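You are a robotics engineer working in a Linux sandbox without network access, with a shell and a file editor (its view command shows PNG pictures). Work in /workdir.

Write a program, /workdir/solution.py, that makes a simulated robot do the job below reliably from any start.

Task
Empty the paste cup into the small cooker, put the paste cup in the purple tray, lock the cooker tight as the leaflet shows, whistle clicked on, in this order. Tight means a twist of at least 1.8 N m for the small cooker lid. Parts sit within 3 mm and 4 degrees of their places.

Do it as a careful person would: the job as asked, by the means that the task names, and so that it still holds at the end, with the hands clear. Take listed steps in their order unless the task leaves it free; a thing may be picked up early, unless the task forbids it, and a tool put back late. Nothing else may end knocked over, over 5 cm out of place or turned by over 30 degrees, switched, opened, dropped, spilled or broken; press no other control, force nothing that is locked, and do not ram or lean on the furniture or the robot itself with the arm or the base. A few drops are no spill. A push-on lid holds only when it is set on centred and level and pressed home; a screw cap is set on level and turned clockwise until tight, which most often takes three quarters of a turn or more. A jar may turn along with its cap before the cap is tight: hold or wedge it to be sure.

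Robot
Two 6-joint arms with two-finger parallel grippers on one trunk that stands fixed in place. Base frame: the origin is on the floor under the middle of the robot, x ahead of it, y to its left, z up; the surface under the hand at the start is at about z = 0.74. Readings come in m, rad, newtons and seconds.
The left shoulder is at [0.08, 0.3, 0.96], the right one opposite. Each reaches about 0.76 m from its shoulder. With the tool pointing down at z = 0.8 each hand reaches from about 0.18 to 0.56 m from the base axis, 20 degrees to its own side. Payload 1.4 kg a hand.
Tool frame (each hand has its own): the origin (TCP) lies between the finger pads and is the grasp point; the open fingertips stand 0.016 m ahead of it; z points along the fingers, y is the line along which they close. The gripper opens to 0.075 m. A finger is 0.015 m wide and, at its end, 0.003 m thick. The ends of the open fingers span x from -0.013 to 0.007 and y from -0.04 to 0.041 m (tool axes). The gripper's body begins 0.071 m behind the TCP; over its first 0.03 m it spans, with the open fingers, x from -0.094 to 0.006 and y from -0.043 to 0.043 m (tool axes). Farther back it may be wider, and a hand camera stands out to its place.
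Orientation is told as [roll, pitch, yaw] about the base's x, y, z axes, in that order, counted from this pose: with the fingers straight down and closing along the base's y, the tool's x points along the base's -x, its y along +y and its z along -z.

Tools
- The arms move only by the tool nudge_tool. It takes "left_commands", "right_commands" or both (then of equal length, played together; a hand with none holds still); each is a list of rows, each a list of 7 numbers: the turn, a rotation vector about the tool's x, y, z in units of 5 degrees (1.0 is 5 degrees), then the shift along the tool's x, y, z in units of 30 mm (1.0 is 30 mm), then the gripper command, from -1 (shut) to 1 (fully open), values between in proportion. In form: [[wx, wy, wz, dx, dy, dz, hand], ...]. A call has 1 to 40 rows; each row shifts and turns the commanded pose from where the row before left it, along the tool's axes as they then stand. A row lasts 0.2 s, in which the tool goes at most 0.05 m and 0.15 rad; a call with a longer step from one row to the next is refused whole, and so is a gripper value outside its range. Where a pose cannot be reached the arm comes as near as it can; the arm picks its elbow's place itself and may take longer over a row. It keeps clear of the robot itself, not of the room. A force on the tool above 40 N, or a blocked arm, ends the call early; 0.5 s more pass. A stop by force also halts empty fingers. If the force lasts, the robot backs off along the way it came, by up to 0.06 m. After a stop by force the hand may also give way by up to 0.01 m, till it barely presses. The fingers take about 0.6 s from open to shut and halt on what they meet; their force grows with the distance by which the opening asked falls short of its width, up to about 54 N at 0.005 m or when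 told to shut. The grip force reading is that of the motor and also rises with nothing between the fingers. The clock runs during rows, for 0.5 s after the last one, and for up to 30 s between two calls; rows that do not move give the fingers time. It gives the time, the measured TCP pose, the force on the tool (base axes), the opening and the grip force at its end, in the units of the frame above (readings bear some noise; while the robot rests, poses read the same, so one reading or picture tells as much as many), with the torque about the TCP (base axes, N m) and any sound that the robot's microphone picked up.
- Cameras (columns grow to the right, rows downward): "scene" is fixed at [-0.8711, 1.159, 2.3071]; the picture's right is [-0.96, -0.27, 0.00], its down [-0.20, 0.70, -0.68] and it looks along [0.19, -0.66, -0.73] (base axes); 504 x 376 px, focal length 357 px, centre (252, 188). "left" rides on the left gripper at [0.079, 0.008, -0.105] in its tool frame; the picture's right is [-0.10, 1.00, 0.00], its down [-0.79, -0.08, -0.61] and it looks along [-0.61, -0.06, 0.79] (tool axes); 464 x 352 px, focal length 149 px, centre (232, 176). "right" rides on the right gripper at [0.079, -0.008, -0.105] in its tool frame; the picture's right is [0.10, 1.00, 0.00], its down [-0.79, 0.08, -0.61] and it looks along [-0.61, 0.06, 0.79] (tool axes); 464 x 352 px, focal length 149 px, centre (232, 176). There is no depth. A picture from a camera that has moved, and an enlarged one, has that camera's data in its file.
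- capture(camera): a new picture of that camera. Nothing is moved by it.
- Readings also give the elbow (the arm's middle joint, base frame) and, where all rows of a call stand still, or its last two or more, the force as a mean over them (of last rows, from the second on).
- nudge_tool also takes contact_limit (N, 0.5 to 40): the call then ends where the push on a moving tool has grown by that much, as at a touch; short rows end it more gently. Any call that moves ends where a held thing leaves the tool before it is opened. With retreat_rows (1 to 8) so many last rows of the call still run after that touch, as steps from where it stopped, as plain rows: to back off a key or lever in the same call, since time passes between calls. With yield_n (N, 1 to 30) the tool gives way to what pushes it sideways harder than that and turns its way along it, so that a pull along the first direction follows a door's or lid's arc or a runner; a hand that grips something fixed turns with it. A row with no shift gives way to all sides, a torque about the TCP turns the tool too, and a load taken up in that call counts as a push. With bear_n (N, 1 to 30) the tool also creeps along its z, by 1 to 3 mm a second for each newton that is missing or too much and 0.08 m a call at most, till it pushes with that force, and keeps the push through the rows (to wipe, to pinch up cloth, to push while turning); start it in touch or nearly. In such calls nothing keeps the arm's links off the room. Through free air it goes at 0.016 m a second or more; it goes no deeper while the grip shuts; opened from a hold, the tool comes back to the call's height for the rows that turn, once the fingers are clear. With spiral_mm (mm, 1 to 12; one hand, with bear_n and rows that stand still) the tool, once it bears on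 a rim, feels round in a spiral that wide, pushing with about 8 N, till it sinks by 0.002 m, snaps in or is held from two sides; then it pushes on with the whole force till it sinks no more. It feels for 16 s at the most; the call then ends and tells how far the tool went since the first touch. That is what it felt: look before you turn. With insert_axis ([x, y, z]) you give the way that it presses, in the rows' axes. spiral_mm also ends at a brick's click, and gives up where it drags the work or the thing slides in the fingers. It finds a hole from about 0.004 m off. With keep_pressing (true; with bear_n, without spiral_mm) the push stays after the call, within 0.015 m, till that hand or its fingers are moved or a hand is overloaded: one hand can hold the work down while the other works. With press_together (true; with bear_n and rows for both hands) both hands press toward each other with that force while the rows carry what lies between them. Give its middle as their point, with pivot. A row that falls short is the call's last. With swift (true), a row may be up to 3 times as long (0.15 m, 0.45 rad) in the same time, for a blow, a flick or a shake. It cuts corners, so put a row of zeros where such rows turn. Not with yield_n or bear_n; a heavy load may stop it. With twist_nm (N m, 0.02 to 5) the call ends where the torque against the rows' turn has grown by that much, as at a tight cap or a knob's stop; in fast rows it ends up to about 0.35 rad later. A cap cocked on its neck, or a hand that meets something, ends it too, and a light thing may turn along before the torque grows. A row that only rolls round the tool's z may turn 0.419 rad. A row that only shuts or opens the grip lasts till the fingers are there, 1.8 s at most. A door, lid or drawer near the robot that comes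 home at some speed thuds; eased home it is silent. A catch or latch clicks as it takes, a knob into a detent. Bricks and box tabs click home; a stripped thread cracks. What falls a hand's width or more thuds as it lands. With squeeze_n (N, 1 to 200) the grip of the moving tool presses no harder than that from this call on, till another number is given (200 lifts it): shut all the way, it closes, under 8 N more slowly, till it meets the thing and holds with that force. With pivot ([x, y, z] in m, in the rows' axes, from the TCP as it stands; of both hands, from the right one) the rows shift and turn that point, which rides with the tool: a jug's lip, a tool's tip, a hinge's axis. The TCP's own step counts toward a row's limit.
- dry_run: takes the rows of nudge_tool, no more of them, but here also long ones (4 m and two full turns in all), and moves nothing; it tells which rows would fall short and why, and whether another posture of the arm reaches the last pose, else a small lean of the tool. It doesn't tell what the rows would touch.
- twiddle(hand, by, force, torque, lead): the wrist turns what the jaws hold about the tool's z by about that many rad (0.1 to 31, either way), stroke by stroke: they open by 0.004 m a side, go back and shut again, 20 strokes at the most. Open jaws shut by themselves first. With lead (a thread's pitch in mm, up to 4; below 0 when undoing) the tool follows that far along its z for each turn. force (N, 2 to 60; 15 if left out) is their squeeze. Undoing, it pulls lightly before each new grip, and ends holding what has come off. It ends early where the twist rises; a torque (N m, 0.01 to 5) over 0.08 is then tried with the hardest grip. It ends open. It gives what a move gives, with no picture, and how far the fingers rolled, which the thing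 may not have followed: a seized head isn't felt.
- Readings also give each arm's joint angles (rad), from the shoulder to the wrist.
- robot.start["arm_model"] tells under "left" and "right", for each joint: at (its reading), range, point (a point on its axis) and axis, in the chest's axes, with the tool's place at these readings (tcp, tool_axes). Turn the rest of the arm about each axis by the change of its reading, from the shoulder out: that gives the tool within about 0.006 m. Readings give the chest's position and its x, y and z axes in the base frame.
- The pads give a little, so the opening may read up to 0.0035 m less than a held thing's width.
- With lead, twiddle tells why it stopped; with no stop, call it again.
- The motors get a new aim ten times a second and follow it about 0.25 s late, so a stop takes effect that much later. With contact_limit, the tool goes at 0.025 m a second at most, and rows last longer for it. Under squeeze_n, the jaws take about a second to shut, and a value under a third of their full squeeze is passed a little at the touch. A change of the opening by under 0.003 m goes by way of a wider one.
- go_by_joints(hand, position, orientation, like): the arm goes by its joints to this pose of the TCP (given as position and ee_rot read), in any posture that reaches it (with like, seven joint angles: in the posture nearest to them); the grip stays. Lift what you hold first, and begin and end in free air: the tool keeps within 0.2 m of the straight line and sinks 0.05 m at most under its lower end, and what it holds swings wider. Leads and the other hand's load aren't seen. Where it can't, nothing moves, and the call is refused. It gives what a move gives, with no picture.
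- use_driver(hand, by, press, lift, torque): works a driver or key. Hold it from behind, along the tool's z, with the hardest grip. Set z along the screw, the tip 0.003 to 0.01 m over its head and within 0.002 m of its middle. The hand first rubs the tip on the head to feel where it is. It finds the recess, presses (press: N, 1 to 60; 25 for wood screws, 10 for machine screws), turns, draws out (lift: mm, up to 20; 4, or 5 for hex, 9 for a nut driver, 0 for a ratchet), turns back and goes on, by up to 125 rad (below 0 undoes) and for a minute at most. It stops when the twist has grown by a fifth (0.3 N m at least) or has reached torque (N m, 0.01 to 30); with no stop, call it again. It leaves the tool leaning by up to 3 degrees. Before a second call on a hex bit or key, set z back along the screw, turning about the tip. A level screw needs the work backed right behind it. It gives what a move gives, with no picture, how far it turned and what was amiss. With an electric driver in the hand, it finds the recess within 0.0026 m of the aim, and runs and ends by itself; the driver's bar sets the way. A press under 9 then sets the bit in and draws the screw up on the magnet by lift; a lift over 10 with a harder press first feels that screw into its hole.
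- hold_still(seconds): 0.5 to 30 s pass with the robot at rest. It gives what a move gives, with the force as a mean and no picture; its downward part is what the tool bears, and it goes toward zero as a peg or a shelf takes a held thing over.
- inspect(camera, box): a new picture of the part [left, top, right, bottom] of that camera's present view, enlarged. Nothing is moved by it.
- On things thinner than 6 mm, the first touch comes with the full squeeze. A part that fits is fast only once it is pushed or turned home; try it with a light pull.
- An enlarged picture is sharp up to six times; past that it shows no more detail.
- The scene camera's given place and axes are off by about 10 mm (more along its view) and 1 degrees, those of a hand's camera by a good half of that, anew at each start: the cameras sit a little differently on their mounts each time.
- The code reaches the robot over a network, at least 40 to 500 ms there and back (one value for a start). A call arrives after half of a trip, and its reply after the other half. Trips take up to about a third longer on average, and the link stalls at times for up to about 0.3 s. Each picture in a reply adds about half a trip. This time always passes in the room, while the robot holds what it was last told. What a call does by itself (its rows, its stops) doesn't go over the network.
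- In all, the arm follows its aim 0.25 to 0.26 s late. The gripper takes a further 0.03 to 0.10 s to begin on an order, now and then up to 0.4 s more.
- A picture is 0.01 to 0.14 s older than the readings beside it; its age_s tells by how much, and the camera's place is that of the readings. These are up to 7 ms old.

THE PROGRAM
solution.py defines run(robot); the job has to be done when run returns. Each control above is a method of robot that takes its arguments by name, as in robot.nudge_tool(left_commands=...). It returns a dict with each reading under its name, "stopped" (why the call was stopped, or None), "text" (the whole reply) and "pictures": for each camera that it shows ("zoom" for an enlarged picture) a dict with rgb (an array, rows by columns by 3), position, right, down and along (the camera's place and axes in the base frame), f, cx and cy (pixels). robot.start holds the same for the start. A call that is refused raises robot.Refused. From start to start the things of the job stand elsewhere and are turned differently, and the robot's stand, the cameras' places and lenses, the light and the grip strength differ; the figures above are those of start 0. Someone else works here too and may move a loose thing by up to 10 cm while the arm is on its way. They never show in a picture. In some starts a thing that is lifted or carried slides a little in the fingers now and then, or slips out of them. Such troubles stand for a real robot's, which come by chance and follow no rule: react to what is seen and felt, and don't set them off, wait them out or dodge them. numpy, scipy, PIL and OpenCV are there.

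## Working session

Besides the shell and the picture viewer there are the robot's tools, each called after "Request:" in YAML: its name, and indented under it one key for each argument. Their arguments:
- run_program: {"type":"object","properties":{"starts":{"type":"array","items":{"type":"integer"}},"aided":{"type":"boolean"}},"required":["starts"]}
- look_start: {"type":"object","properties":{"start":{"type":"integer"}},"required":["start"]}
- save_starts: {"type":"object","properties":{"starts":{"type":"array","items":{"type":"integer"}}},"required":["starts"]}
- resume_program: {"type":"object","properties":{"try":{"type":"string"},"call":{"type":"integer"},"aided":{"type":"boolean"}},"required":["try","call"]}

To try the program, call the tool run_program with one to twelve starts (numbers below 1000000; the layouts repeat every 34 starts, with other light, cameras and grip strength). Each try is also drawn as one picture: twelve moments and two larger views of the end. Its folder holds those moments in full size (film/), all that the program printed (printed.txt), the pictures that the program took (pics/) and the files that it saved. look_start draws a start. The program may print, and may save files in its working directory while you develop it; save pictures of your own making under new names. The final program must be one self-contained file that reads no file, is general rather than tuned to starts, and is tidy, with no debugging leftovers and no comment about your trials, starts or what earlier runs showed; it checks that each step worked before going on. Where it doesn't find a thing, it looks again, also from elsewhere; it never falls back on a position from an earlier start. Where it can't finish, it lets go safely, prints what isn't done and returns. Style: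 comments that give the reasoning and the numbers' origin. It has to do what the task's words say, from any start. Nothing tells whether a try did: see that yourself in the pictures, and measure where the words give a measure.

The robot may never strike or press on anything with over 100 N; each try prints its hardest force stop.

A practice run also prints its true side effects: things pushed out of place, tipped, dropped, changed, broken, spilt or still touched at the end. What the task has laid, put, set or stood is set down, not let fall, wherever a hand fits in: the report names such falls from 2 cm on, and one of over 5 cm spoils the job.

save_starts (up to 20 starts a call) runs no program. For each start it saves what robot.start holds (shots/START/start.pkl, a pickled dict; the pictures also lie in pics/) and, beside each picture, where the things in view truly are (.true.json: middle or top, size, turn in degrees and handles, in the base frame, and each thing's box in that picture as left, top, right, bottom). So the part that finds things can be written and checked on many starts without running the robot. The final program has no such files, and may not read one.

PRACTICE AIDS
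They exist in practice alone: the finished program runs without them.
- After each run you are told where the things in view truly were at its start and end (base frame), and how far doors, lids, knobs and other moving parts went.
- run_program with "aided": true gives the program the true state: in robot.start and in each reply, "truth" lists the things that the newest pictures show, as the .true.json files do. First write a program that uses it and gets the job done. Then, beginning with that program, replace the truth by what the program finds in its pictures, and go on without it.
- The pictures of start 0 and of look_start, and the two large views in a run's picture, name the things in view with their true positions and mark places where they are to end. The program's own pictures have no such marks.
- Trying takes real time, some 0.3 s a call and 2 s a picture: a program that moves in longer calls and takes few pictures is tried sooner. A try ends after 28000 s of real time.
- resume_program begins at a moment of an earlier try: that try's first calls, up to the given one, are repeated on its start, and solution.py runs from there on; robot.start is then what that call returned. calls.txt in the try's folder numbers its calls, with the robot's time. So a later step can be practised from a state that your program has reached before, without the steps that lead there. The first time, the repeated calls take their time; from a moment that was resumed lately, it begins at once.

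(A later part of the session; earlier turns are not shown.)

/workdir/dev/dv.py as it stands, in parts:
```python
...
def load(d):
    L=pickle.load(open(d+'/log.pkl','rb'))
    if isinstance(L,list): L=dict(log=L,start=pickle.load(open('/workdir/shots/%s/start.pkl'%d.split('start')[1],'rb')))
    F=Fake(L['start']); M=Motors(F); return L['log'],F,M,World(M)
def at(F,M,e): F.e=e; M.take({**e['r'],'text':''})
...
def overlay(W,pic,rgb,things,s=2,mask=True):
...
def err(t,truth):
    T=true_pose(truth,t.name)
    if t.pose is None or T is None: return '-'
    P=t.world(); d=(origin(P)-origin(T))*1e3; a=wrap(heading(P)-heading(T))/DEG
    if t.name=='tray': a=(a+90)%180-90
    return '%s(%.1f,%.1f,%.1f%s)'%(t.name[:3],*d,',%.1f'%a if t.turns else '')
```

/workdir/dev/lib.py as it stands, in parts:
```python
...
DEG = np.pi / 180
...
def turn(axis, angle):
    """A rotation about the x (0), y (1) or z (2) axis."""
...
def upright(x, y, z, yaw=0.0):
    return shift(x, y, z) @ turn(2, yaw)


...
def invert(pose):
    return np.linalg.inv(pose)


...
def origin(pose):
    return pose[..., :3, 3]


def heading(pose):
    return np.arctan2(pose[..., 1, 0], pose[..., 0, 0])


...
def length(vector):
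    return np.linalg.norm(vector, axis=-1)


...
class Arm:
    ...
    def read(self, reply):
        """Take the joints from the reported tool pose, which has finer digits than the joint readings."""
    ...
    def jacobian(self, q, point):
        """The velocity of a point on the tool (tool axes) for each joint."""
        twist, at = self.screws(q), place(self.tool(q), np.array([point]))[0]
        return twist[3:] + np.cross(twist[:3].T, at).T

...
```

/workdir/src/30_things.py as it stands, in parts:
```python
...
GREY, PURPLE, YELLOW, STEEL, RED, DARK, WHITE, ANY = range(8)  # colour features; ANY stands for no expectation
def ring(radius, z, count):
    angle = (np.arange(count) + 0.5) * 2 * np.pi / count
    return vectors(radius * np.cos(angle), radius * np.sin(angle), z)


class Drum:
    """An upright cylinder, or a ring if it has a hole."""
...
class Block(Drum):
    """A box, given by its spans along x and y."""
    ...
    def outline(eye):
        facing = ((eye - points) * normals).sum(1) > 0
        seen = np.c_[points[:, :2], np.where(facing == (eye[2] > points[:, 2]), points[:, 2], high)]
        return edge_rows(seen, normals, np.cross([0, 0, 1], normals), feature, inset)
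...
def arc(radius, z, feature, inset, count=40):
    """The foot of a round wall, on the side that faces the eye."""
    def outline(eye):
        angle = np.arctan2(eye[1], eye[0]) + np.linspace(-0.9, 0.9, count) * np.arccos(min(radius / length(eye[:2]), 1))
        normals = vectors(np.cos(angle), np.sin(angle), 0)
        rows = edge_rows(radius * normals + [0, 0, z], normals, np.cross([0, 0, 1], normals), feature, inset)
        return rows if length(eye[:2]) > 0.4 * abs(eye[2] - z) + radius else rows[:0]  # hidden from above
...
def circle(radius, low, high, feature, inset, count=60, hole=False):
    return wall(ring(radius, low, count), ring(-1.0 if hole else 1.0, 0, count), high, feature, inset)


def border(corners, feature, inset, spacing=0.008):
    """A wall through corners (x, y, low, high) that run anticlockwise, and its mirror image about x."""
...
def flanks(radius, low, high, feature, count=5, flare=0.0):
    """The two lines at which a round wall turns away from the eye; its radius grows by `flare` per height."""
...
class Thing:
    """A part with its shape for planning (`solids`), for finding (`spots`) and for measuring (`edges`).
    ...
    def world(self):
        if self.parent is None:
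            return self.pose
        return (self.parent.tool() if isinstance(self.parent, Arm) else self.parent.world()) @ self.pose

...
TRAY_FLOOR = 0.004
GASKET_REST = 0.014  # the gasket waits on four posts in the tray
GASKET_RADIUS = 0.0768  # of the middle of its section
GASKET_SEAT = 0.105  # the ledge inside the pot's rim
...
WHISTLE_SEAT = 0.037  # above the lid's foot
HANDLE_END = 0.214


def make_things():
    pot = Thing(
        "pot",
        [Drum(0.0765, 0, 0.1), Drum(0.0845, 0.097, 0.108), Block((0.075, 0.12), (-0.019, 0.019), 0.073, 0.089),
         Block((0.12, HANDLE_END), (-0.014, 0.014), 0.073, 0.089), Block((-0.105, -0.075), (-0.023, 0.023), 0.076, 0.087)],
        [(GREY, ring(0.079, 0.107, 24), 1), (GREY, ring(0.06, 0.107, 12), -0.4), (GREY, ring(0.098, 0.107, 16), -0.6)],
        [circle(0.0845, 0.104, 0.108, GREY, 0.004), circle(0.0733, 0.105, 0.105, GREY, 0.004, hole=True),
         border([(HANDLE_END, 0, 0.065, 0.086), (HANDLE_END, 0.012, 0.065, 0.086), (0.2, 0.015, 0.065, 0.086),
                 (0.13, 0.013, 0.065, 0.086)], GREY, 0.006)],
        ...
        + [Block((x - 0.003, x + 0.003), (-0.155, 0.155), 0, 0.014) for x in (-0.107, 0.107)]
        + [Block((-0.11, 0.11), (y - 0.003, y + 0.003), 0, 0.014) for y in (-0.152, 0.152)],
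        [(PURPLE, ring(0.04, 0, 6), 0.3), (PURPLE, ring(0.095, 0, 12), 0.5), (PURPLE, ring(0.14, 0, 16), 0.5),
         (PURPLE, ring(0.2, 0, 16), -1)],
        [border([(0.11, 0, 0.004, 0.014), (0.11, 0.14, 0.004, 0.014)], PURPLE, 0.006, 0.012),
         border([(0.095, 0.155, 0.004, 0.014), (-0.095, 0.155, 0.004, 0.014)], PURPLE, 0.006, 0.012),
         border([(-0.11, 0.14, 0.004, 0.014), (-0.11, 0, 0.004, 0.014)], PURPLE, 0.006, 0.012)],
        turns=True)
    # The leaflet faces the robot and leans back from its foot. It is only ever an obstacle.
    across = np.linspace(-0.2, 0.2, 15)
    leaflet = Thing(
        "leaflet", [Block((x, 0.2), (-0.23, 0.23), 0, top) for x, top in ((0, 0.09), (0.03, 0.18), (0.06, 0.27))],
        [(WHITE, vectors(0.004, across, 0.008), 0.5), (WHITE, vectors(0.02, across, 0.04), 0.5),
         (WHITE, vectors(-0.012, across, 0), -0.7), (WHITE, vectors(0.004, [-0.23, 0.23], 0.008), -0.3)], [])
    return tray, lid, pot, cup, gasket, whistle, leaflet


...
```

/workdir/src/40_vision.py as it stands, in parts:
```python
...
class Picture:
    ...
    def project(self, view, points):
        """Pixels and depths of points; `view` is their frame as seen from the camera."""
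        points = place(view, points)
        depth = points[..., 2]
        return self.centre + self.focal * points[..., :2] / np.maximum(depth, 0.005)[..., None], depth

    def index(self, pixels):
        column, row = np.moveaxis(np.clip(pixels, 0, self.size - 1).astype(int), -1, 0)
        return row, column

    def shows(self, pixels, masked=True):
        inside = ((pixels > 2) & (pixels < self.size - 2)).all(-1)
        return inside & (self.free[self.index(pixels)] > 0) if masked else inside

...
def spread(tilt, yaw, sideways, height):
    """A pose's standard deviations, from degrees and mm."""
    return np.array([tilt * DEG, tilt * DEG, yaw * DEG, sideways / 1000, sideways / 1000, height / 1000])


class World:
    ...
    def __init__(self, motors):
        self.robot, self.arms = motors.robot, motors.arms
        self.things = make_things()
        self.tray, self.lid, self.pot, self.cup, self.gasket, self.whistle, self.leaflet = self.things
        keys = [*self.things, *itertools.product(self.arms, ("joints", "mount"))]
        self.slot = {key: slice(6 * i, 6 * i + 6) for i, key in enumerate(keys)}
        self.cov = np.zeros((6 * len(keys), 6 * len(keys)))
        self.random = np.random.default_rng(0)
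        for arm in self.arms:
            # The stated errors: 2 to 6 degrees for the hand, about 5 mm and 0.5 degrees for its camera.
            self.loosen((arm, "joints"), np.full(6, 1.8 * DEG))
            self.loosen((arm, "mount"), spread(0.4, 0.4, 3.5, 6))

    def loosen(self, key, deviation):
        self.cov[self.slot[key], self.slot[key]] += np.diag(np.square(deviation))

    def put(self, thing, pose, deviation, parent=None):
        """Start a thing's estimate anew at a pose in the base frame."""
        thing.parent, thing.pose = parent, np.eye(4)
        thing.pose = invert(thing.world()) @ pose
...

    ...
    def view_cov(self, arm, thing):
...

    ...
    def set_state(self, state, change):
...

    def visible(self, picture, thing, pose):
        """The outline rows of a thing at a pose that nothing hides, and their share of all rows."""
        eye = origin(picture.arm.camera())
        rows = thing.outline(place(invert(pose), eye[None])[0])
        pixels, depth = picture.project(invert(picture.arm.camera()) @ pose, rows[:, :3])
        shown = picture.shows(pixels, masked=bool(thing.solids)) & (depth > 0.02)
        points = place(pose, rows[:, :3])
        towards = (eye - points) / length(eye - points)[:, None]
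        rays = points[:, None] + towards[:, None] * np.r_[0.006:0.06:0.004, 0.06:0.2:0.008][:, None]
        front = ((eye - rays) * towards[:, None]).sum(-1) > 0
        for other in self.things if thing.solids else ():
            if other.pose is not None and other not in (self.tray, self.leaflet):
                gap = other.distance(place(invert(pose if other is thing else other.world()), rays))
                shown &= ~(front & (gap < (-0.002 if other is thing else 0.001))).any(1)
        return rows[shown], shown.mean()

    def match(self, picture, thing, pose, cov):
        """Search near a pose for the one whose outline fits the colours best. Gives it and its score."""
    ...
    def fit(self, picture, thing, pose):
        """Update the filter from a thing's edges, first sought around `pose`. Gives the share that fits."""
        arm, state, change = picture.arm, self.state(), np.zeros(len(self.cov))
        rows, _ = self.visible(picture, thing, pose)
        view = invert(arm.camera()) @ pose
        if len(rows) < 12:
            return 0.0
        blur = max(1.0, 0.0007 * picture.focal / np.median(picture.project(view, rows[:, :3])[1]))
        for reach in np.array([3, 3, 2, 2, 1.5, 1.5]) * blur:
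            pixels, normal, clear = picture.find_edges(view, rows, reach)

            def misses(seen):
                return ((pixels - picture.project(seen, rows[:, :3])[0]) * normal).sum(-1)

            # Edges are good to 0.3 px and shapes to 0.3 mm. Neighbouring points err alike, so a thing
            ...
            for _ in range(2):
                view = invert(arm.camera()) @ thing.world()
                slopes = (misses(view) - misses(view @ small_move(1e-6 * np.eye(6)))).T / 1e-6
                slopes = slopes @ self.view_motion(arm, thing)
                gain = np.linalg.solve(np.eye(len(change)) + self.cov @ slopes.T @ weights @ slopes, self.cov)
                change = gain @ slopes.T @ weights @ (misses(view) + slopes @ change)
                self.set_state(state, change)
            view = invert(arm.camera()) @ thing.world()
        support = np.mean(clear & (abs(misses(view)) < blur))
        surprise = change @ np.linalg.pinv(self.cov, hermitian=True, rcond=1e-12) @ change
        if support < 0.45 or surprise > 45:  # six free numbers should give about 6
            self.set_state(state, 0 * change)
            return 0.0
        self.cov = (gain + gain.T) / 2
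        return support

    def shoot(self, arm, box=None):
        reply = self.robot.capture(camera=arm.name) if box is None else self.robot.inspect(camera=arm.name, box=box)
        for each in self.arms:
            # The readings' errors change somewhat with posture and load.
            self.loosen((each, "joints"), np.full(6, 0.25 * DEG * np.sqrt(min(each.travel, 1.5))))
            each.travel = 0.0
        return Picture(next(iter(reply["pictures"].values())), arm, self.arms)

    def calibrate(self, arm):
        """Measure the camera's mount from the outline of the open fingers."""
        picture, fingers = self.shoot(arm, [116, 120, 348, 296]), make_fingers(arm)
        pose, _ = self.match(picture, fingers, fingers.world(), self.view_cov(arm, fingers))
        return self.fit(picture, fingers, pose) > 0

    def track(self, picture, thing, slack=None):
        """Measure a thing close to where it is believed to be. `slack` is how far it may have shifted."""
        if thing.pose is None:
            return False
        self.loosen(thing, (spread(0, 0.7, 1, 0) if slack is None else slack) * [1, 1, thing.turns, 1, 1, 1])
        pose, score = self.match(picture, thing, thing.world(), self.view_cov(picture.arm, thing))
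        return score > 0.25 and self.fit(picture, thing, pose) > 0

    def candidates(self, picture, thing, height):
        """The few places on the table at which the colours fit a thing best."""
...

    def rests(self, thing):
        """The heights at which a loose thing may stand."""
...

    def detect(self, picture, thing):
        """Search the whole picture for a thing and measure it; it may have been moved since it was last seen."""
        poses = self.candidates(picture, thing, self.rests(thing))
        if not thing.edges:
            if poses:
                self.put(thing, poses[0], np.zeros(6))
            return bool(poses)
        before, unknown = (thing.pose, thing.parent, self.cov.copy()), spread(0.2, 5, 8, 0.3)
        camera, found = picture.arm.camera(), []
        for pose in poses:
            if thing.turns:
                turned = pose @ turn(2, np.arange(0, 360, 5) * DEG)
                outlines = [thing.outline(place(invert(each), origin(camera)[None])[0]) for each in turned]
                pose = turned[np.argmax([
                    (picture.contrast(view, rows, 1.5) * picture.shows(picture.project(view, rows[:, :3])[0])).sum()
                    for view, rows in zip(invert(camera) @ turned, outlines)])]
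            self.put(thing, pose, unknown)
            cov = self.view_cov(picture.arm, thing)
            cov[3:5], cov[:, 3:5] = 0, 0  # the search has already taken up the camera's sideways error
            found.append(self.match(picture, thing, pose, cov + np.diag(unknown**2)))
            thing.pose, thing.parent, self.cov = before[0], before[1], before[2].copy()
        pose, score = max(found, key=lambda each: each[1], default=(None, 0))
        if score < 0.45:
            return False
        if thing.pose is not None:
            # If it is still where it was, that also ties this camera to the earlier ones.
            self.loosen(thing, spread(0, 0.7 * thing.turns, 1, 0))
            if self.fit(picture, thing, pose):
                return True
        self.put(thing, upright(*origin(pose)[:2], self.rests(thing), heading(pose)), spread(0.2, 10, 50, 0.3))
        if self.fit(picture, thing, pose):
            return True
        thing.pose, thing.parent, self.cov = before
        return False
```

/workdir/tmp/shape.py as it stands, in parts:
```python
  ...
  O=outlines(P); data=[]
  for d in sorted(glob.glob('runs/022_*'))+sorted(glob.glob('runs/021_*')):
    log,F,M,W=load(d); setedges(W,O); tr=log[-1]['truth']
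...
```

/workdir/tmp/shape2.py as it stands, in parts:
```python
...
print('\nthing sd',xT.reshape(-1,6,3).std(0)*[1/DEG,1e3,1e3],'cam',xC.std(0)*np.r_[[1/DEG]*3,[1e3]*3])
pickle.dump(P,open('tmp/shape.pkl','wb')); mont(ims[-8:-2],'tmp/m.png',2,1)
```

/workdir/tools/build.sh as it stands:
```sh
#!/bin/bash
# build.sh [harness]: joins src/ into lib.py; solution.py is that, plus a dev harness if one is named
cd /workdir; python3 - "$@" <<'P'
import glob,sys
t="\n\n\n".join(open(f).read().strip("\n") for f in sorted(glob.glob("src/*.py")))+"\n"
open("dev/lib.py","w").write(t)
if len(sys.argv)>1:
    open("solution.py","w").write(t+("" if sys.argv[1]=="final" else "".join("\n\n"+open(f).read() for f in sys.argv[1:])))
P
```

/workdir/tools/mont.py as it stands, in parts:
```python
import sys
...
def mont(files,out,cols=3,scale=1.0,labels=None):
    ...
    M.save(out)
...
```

```bash
cd /workdir; python3 - <<'EOF'
p='src/30_things.py'; t=open(p).read()
a=t.index('def make_things'); b=t.index('    # The leaflet faces')
t=t[:a]+'''def handle(low, high):
    """Solids and outline of the long handle, which the pot and the lid have alike."""
    corners = [(HANDLE_END, 0), (HANDLE_END, 0.0085), (0.2072, 0.0139), (0.14, 0.0124), (0.115, 0.0177), (0.09, 0.0184)]
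    return ([Block((0.071, 0.125), (-0.0185, 0.0185), low, high), Block((0.12, HANDLE_END), (-0.014, 0.014), low, high)],
            border([(x, y, low, high) for x, y in corners], GREY, 0.006))


def make_things():
    # Upright steel walls mirror the table, so only their upper faces look grey.
    blocks, edge = handle(0.0737, 0.0888)
    pot = Thing(
        "pot",
        [Drum(0.076, 0, 0.1), Drum(0.0845, 0.101, 0.108), Block((-0.104, -0.075), (-0.023, 0.023), 0.077, 0.086), *blocks],
        [(GREY, ring(0.079, 0.107, 24), 1), (GREY, ring(0.06, 0.107, 12), -0.4), (GREY, ring(0.098, 0.107, 16), -0.6)],
        [circle(0.0842, 0.1075, 0.108, GREY, 0.004), circle(0.0738, 0.1028, 0.1056, GREY, 0.004, 48, hole=True), edge,
         flanks(0.0759, 0.015, 0.07, ANY), arc(0.0752, 0.0078, ANY, 0.004, 12),
         border([(-0.088, 0.023, 0.0783, 0.085), (-0.104, 0.023, 0.0783, 0.085), (-0.104, 0, 0.0783, 0.085)], GREY, 0.005)],
        turns=True)
    blocks, edge = handle(0.017, 0.0316)
    lid = Thing(
        "lid",
        [Drum(0.089, 0, 0.016), Drum(0.05, 0.01, 0.025), Drum(0.004, 0.02, 0.05),
         Block((0.1, 0.195), (-0.0107, 0.0107), 0, 0.017), *blocks],
        [(GREY, ring(0.04, 0.025, 8), 0.4), (GREY, ring(0.074, 0.018, 20), 0.6), (GREY, ring(0.108, 0.006, 24), -1)],
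        [circle(0.0866, 0.0131, 0.0167, GREY, 0.005, 72), arc(0.0882, 0, ANY, 0.004, 24), edge,
         border([(0.19, 0.0107, 0.001, 0.017), (0.11, 0.0107, 0.001, 0.017)], GREY, 0.005)],
        turns=True, weight=3.2, centre=(0.03, 0, 0.02))
    gasket = Thing(
        "gasket", [Drum(0.0805, 0, 0.006, hole=0.0725)],
        [(DARK, ring(GASKET_RADIUS, 0.003, 24), 1), (DARK, ring(0.063, 0.003, 12), -0.5),
         (DARK, ring(0.09, 0.003, 12), -0.5)],
        [circle(0.0805, 0.0005, 0.0041, DARK, 0.004), circle(0.0721, 0.0005, 0.0041, DARK, 0.004, hole=True)], weight=0.2)
    cup = Thing(
        "cup", [Drum(0.028, 0, 0.072)],
        [(STEEL, ring(0.02, 0.072, 12), 1), (STEEL, ring(0.038, 0.072, 12), -1)],
        [circle(0.0274, 0.0715, 0.0715, STEEL, 0.004, 40), flanks(0.0246, 0.01, 0.06, ANY, flare=0.044),
         arc(0.0232, 0, ANY, 0.004, 6)],
        weight=1.0, centre=(0, 0, 0.03))
    whistle = Thing(
        "whistle", [Drum(0.014, 0, 0.031)],
        [(RED, ring(0.006, 0.029, 6), 1), (RED, ring(0.024, 0.025, 10), -1)],
        [circle(0.0107, 0.0193, 0.0286, RED, 0.004, 24), flanks(0.0107, 0.021, 0.027, RED, 3),
         flanks(0.0138, 0.004, 0.014, ANY, 4)], weight=0.6, centre=(0, 0, 0.015))
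    sides = [[(0.1092, 0), (0.1092, 0.14)], [(0.095, 0.1542), (-0.095, 0.1542)], [(-0.1092, 0.14), (-0.1092, 0)]]
    tray = Thing(
        "tray",
        [Block((-0.11, 0.11), (-0.155, 0.155), 0, TRAY_FLOOR)]
        + [Block((x - 0.004, x + 0.004), (-0.155, 0.155), 0, 0.014) for x in (-0.106, 0.106)]
        + [Block((-0.11, 0.11), (y - 0.004, y + 0.004), 0, 0.014) for y in (-0.151, 0.151)],
        [(PURPLE, ring(0.04, 0, 6), 0.3), (PURPLE, ring(0.095, 0, 12), 0.5), (PURPLE, ring(0.14, 0, 16), 0.5),
         (PURPLE, ring(0.2, 0, 16), -1)],
        [border([(x, y, 0.009, 0.009) for x, y in side], PURPLE, 0.006, 0.012) for side in sides], turns=True)
'''+t[b:]
t=t.replace("GASKET_RADIUS = 0.0768","GASKET_RADIUS = 0.0765").replace("HANDLE_END = 0.214","HANDLE_END = 0.2138")
open(p,'w').write(t)
p='src/40_vision.py'; t=open(p).read()
t=t.replace('''            self.loosen((arm, "joints"), np.full(6, 1.8 * DEG))
''','''            # Yet the fingertips are only some millimetres off, so the joints' errors largely cancel there.
            tip = arm.jacobian(arm.q, np.zeros(3))
            joints = self.slot[arm, "joints"]
            self.cov[joints, joints] = np.linalg.inv(np.eye(6) / (2.5 * DEG)**2 + tip.T @ tip / 0.0035**2)
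''')
a=t.index('        support = np.mean('); b=t.index('    def shoot')
t=t[:a]+'''        # Body and handle must each fit, else a thing that was turned would pass for unchanged.
        support, contrast = clear & (abs(misses(view)) < blur), picture.contrast(view, rows)
        far = (length(rows[:, :2]) > 0.095) & thing.turns
        fits = all(support[part].mean() > 0.45 and contrast[part].mean() > 0.2 for part in (far, ~far) if part.sum() > 10)
        surprise = change @ np.linalg.pinv(self.cov, hermitian=True, rcond=1e-12) @ change
        self.note = [(round(support[part].mean(), 2), round(contrast[part].mean(), 2)) for part in (~far, far) if part.sum() > 10], round(surprise)
        if not fits or surprise > 40:  # six free numbers should give about 6
            self.set_state(state, 0 * change)
            return False
        self.cov = (gain + gain.T) / 2
        return True

'''+t[b:]
t=t.replace("Gives the share that fits.","Tells whether they fit.").replace("        if len(rows) < 12:\n            return 0.0","        if len(rows) < 22:\n            return False").replace("fingers, pose) > 0","fingers, pose)").replace("thing, pose) > 0","thing, pose)").replace("score > 0.25 and","score > 0.15 and")
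a=t.index('    def detect')
t=t[:a]+'''    def detect(self, picture, thing):
        """Search the whole picture for a thing and start its estimate anew. Most of it has to show."""
        before, camera = (thing.pose, thing.parent, self.cov.copy()), picture.arm.camera()
        found = []
        for pose in self.candidates(picture, thing, self.rests(thing)):
            if thing.turns:
                turned = pose @ turn(2, np.arange(0, 360, 4) * DEG)
                outlines = [thing.outline(origin(eye)) for eye in invert(turned) @ camera]
                pose = turned[np.argmax([
                    picture.contrast(view, rows, 1.5) @ picture.shows(picture.project(view, rows[:, :3])[0])
                    for view, rows in zip(invert(camera) @ turned, outlines)])]
            self.put(thing, pose, np.zeros(6))
            if not thing.edges:
                return True
            cov = self.view_cov(picture.arm, thing)
            cov[3:5], cov[:, 3:5] = 0, 0  # the search has already taken up the camera's sideways error
            found.append(self.match(picture, thing, pose, cov + np.diag(spread(0.2, 4, 7, 0.3)**2)))
        pose, score = max(found, key=lambda each: each[1], default=(None, 0))
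        if score > 0.4:
            self.put(thing, upright(*origin(pose)[:2], self.rests(thing), heading(pose)), spread(0.2, 10, 50, 0.3))
            rows, share = self.visible(picture, thing, pose)
            whole = share > 0.55 and (not thing.turns or (rows[:, 0] > 0.095).sum() > 14)
            if whole and self.fit(picture, thing, pose):
                return True
        thing.pose, thing.parent, self.cov = before
        return False
'''
open(p,'w').write(t)
EOF
cat > tmp/t1.py <<'EOF'
import sys,glob; sys.path[:0]=['dev']
from dv import *
ims=[]; V=len(sys.argv)>1
for d in [f'runs/021_start{s}' for s in sys.argv[1:]] or sorted(glob.glob('runs/021_*')):
    log,F,M,W=load(d); t0=time.time(); out=[]
    for i,e in enumerate(log):
        at(F,M,e); arm=M.arms[e['h']=='right']
        if i<2:
            ok=W.calibrate(arm); out.append('cal %s'%(W.note[0][0][1:] if ok else 'FAILED',))
            continue
        pic=W.shoot(arm); order=W.things[:6] if arm.side>0 else [W.lid,W.pot,W.cup,W.tray,W.gasket,W.whistle]; seen=[]; o=f'|{i}'
        for t in order+[W.leaflet]*(i==3):
            W.note=None; known=t.pose is not None; share=W.visible(pic,t,t.world())[1] if known and t.edges else 0
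            if t.edges and W.track(pic,t): seen.append(t); how='t'
            else:
                n=W.note; how='D' if W.detect(pic,t) else '-'
                if how=='D': seen.append(t); o+=' '+t.name[:3]+('!!' if known else '')
                if share>.5: o+=f' [{t.name[:3]} lost {share:.1f} {n}]'
            if V and how!='-': print(i,how,err(t,log[-1]['truth']),W.note)
        out.append(o)
        if V: ims.append(overlay(W,pic,e['cam']['rgb'],seen)[:420])
    print(d[9:],' '.join(out).replace('np.float64',''),'\n     ',' '.join(err(t,log[-1]['truth']) for t in W.things),round(time.time()-t0),flush=True)
if V: mont(ims[:8],'tmp/m.png',2,1)
EOF
tools/build.sh; python3 tmp/t1.py
```

```text
Traceback (most recent call last):
  File "/workdir/tmp/t1.py", line 12, in <module>
    for t in order+[W.leaflet]*(i==3):
             ~~~~~^~~~~~~~~~~~~~~~~~~
TypeError: can only concatenate tuple (not "list") to tuple
```

```bash
cd /workdir; sed -i 's/order+\[W.leaflet\]/list(order)+[W.leaflet]/' tmp/t1.py; python3 tmp/t1.py
```

```text
start0 cal (np.float32(0.97),) cal (np.float32(0.83),) |2 tra pot gas |3 lid whi lea |4 [whi lost 0.8 None] |5 cup |6 cup!! |7 |8 cup!! [cup lost 0.5 None] |9 
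      tra(-7.0,3.3,0.0,0.3) lid(1.6,5.4,-0.0,0.5) pot(-2.0,4.3,-0.0,0.7) cup(-1.0,4.5,0.0) gas(-6.8,5.3,0.0) whi(-7.5,2.2,0.0) lea(-378.5,-39.0,0.0) 19
start1 cal (np.float32(0.94),) cal (np.float32(0.95),) |2 tra pot gas whi |3 lid lea |4 |5 cup |6 |7 |8 |9 
      tra(-6.7,3.1,-0.0,1.2) lid(4.7,4.6,-0.1,0.7) pot(-1.2,2.4,0.2,0.7) cup(2.4,3.7,0.0) gas(-5.7,2.2,0.0) whi(-6.7,3.4,-0.1) lea(5.5,-7.0,0.0) 17
start10 cal (np.float32(1.06),) cal (np.float32(1.0),) |2 tra pot cup gas whi |3 lid lea |4 |5 |6 [whi lost 0.8 None] |7 [whi lost 0.8 None] |8 |9 
      tra(-1.8,4.1,-0.1,0.9) lid(9.6,3.7,-0.1,1.2) pot(4.9,3.9,-0.1,0.7) cup(6.3,3.3,0.2) gas(-1.5,3.2,-0.0) whi(-2.8,3.9,0.1) lea(1.5,3.0,0.0) 18
start11 cal (np.float32(0.85),) cal (np.float32(1.01),) |2 tra pot gas whi |3 pot!! [pot lost 0.8 ([((0.76), np.float32(0.55)), ((0.31), np.float32(0.55))], 14)] cup lea |4 lid |5 cup!! |6 [cup lost 0.9 ([((0.33), np.float32(0.27))], 0)] |7 whi!! |8 [cup lost 0.9 None] [whi lost 0.9 None] |9 
      tra(3.8,-4.2,0.0,-1.3) lid(-12.7,-1.8,-0.1,-1.6) pot(-4.7,-3.4,0.3,-1.1) cup(381.1,-140.9,0.0) gas(3.3,-5.8,-0.1) whi(311.5,-405.0,-0.0) lea(7.5,-11.0,0.0) 20
start13 cal (np.float32(0.9),) cal (np.float32(0.89),) |2 tra pot |3 lid tra!! [tra lost 0.9 ([((0.86), np.float32(0.78))], 48)] gas lea |4 |5 lid!! [lid lost 0.9 ([((0.99), np.float32(0.64)), ((0.35), np.float32(0.83))], 8)] cup |6 tra!! [tra lost 0.9 ([((0.44), np.float32(0.37))], 8)] gas!! [gas lost 1.0 None] |7 whi |8 gas!! [gas lost 1.0 None] whi!! [whi lost 0.9 None] |9 
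      tra(-2.7,20.7,0.2,-1.4) lid(-5.1,-8.9,0.0,-1.4) pot(1.4,-10.5,-0.2,-1.3) cup(-1.7,-6.8,0.0) gas(8.0,-9.9,-0.1) whi(5.8,-14.0,-0.0) lea(-0.5,-41.0,0.0) 23
start2 cal (np.float32(1.03),) cal (np.float32(0.86),) |2 tra pot gas |3 lid cup whi lea |4 |5 [lid lost 0.9 ([((0.93), np.float32(0.82)), ((0.37), np.float32(1.05))], 2)] |6 cup!! |7 |8 cup!! |9 
      tra(-3.7,-0.0,0.1,-0.1) lid(-2.7,0.3,-0.0,-0.3) pot(-2.4,-0.5,-0.0,-0.0) cup(-2.9,0.6,-0.0) gas(-3.1,0.5,0.1) whi(-3.6,-0.1,-0.1) lea(-6.5,-3.0,0.0) 18
start3 cal (np.float32(0.96),) cal (np.float32(1.04),) |2 tra pot gas whi |3 lid lea |4 |5 cup |6 cup!! |7 [cup lost 0.8 ([((0.3), np.float32(0.52))], 1)] |8 cup!! [cup lost 0.7 None] |9 
      tra(-6.5,8.2,0.1,1.8) lid(15.8,6.6,-0.0,1.7) pot(7.3,9.4,0.2,1.8) cup(11.0,6.7,-0.0) gas(-4.1,9.1,-0.2) whi(-9.0,10.7,-0.0) lea(1.5,3.0,0.0) 19
start5 cal (np.float32(1.08),) cal (np.float32(1.02),) |2 tra lid pot gas |3 lid!! [lid lost 0.6 ([((0.33), np.float32(0.28)), ((0.47), np.float32(0.2))], 26)] cup whi lea |4 |5 |6 cup!! |7 |8 cup!! |9 
      tra(-4.2,-6.5,0.2,-1.2) lid(-21.4,-4.1,0.1,-1.0) pot(-9.7,-4.5,-0.1,-0.8) cup(-15.2,-2.7,-0.0) gas(-5.9,-6.1,-0.2) whi(-1.6,-7.5,0.0) lea(10.5,5.0,0.0) 20
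start6 cal (np.float32(1.03),) cal (np.float32(1.12),) |2 tra pot gas whi |3 lid [pot lost 1.0 ([((0.89), np.float32(0.6)), ((0.42), np.float32(0.57))], 5)] lea |4 |5 cup |6 |7 |8 |9 
      tra(-7.5,-5.2,-0.0,-0.9) lid(-21.4,-2.2,-0.2,-0.6) pot(-12.7,-3.3,0.2,-1.1) cup(-16.8,0.0,-0.0) gas(-7.1,-3.6,0.2) whi(-8.2,-6.9,-0.1) lea(3.5,-19.0,0.0) 19
start7 cal (np.float32(0.9),) cal (np.float32(0.95),) |2 tra cup gas |3 pot lea |4 lid cup!! whi |5 cup!! [cup lost 0.9 ([((0.38), np.float32(0.18))], 2)] |6 |7 |8 |9 [lid lost 0.7 ([((0.79), np.float32(0.82)), ((0.18), np.float32(1.0))], 8)] 
      tra(-6.3,6.3,0.1,1.8) lid(9.8,7.4,0.1,1.2) pot(4.2,5.0,-0.2,0.6) cup(7.4,4.6,0.1) gas(-6.0,4.9,0.0) whi(-5.7,7.3,-0.0) lea(-378.5,-75.0,0.0) 21
start8 cal (np.float32(0.85),) cal (np.float32(1.01),) |2 tra pot gas whi |3 lid cup lea |4 |5 |6 [whi lost 0.8 None] |7 [whi lost 0.8 None] |8 |9 
      tra(-13.1,2.9,-0.0,0.4) lid(-3.2,2.6,-0.1,1.0) pot(-7.8,3.9,-0.0,-0.2) cup(-6.5,3.6,0.3) gas(-12.0,2.7,-0.0) whi(-14.0,2.1,0.0) lea(9.5,-4.0,0.0) 18
start9 cal (np.float32(1.05),) cal (np.float32(0.81),) |2 tra pot gas |3 lid cup whi lea |4 |5 |6 cup!! |7 |8 cup!! |9 
      tra(-3.2,-0.6,-0.2,-0.0) lid(-8.1,-1.9,-0.1,-0.6) pot(-5.4,-2.6,-0.1,-0.5) cup(-7.3,0.1,-0.0) gas(-3.2,-2.0,0.1) whi(-1.6,-0.9,0.2) lea(-6.5,-9.0,0.0) 17
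```

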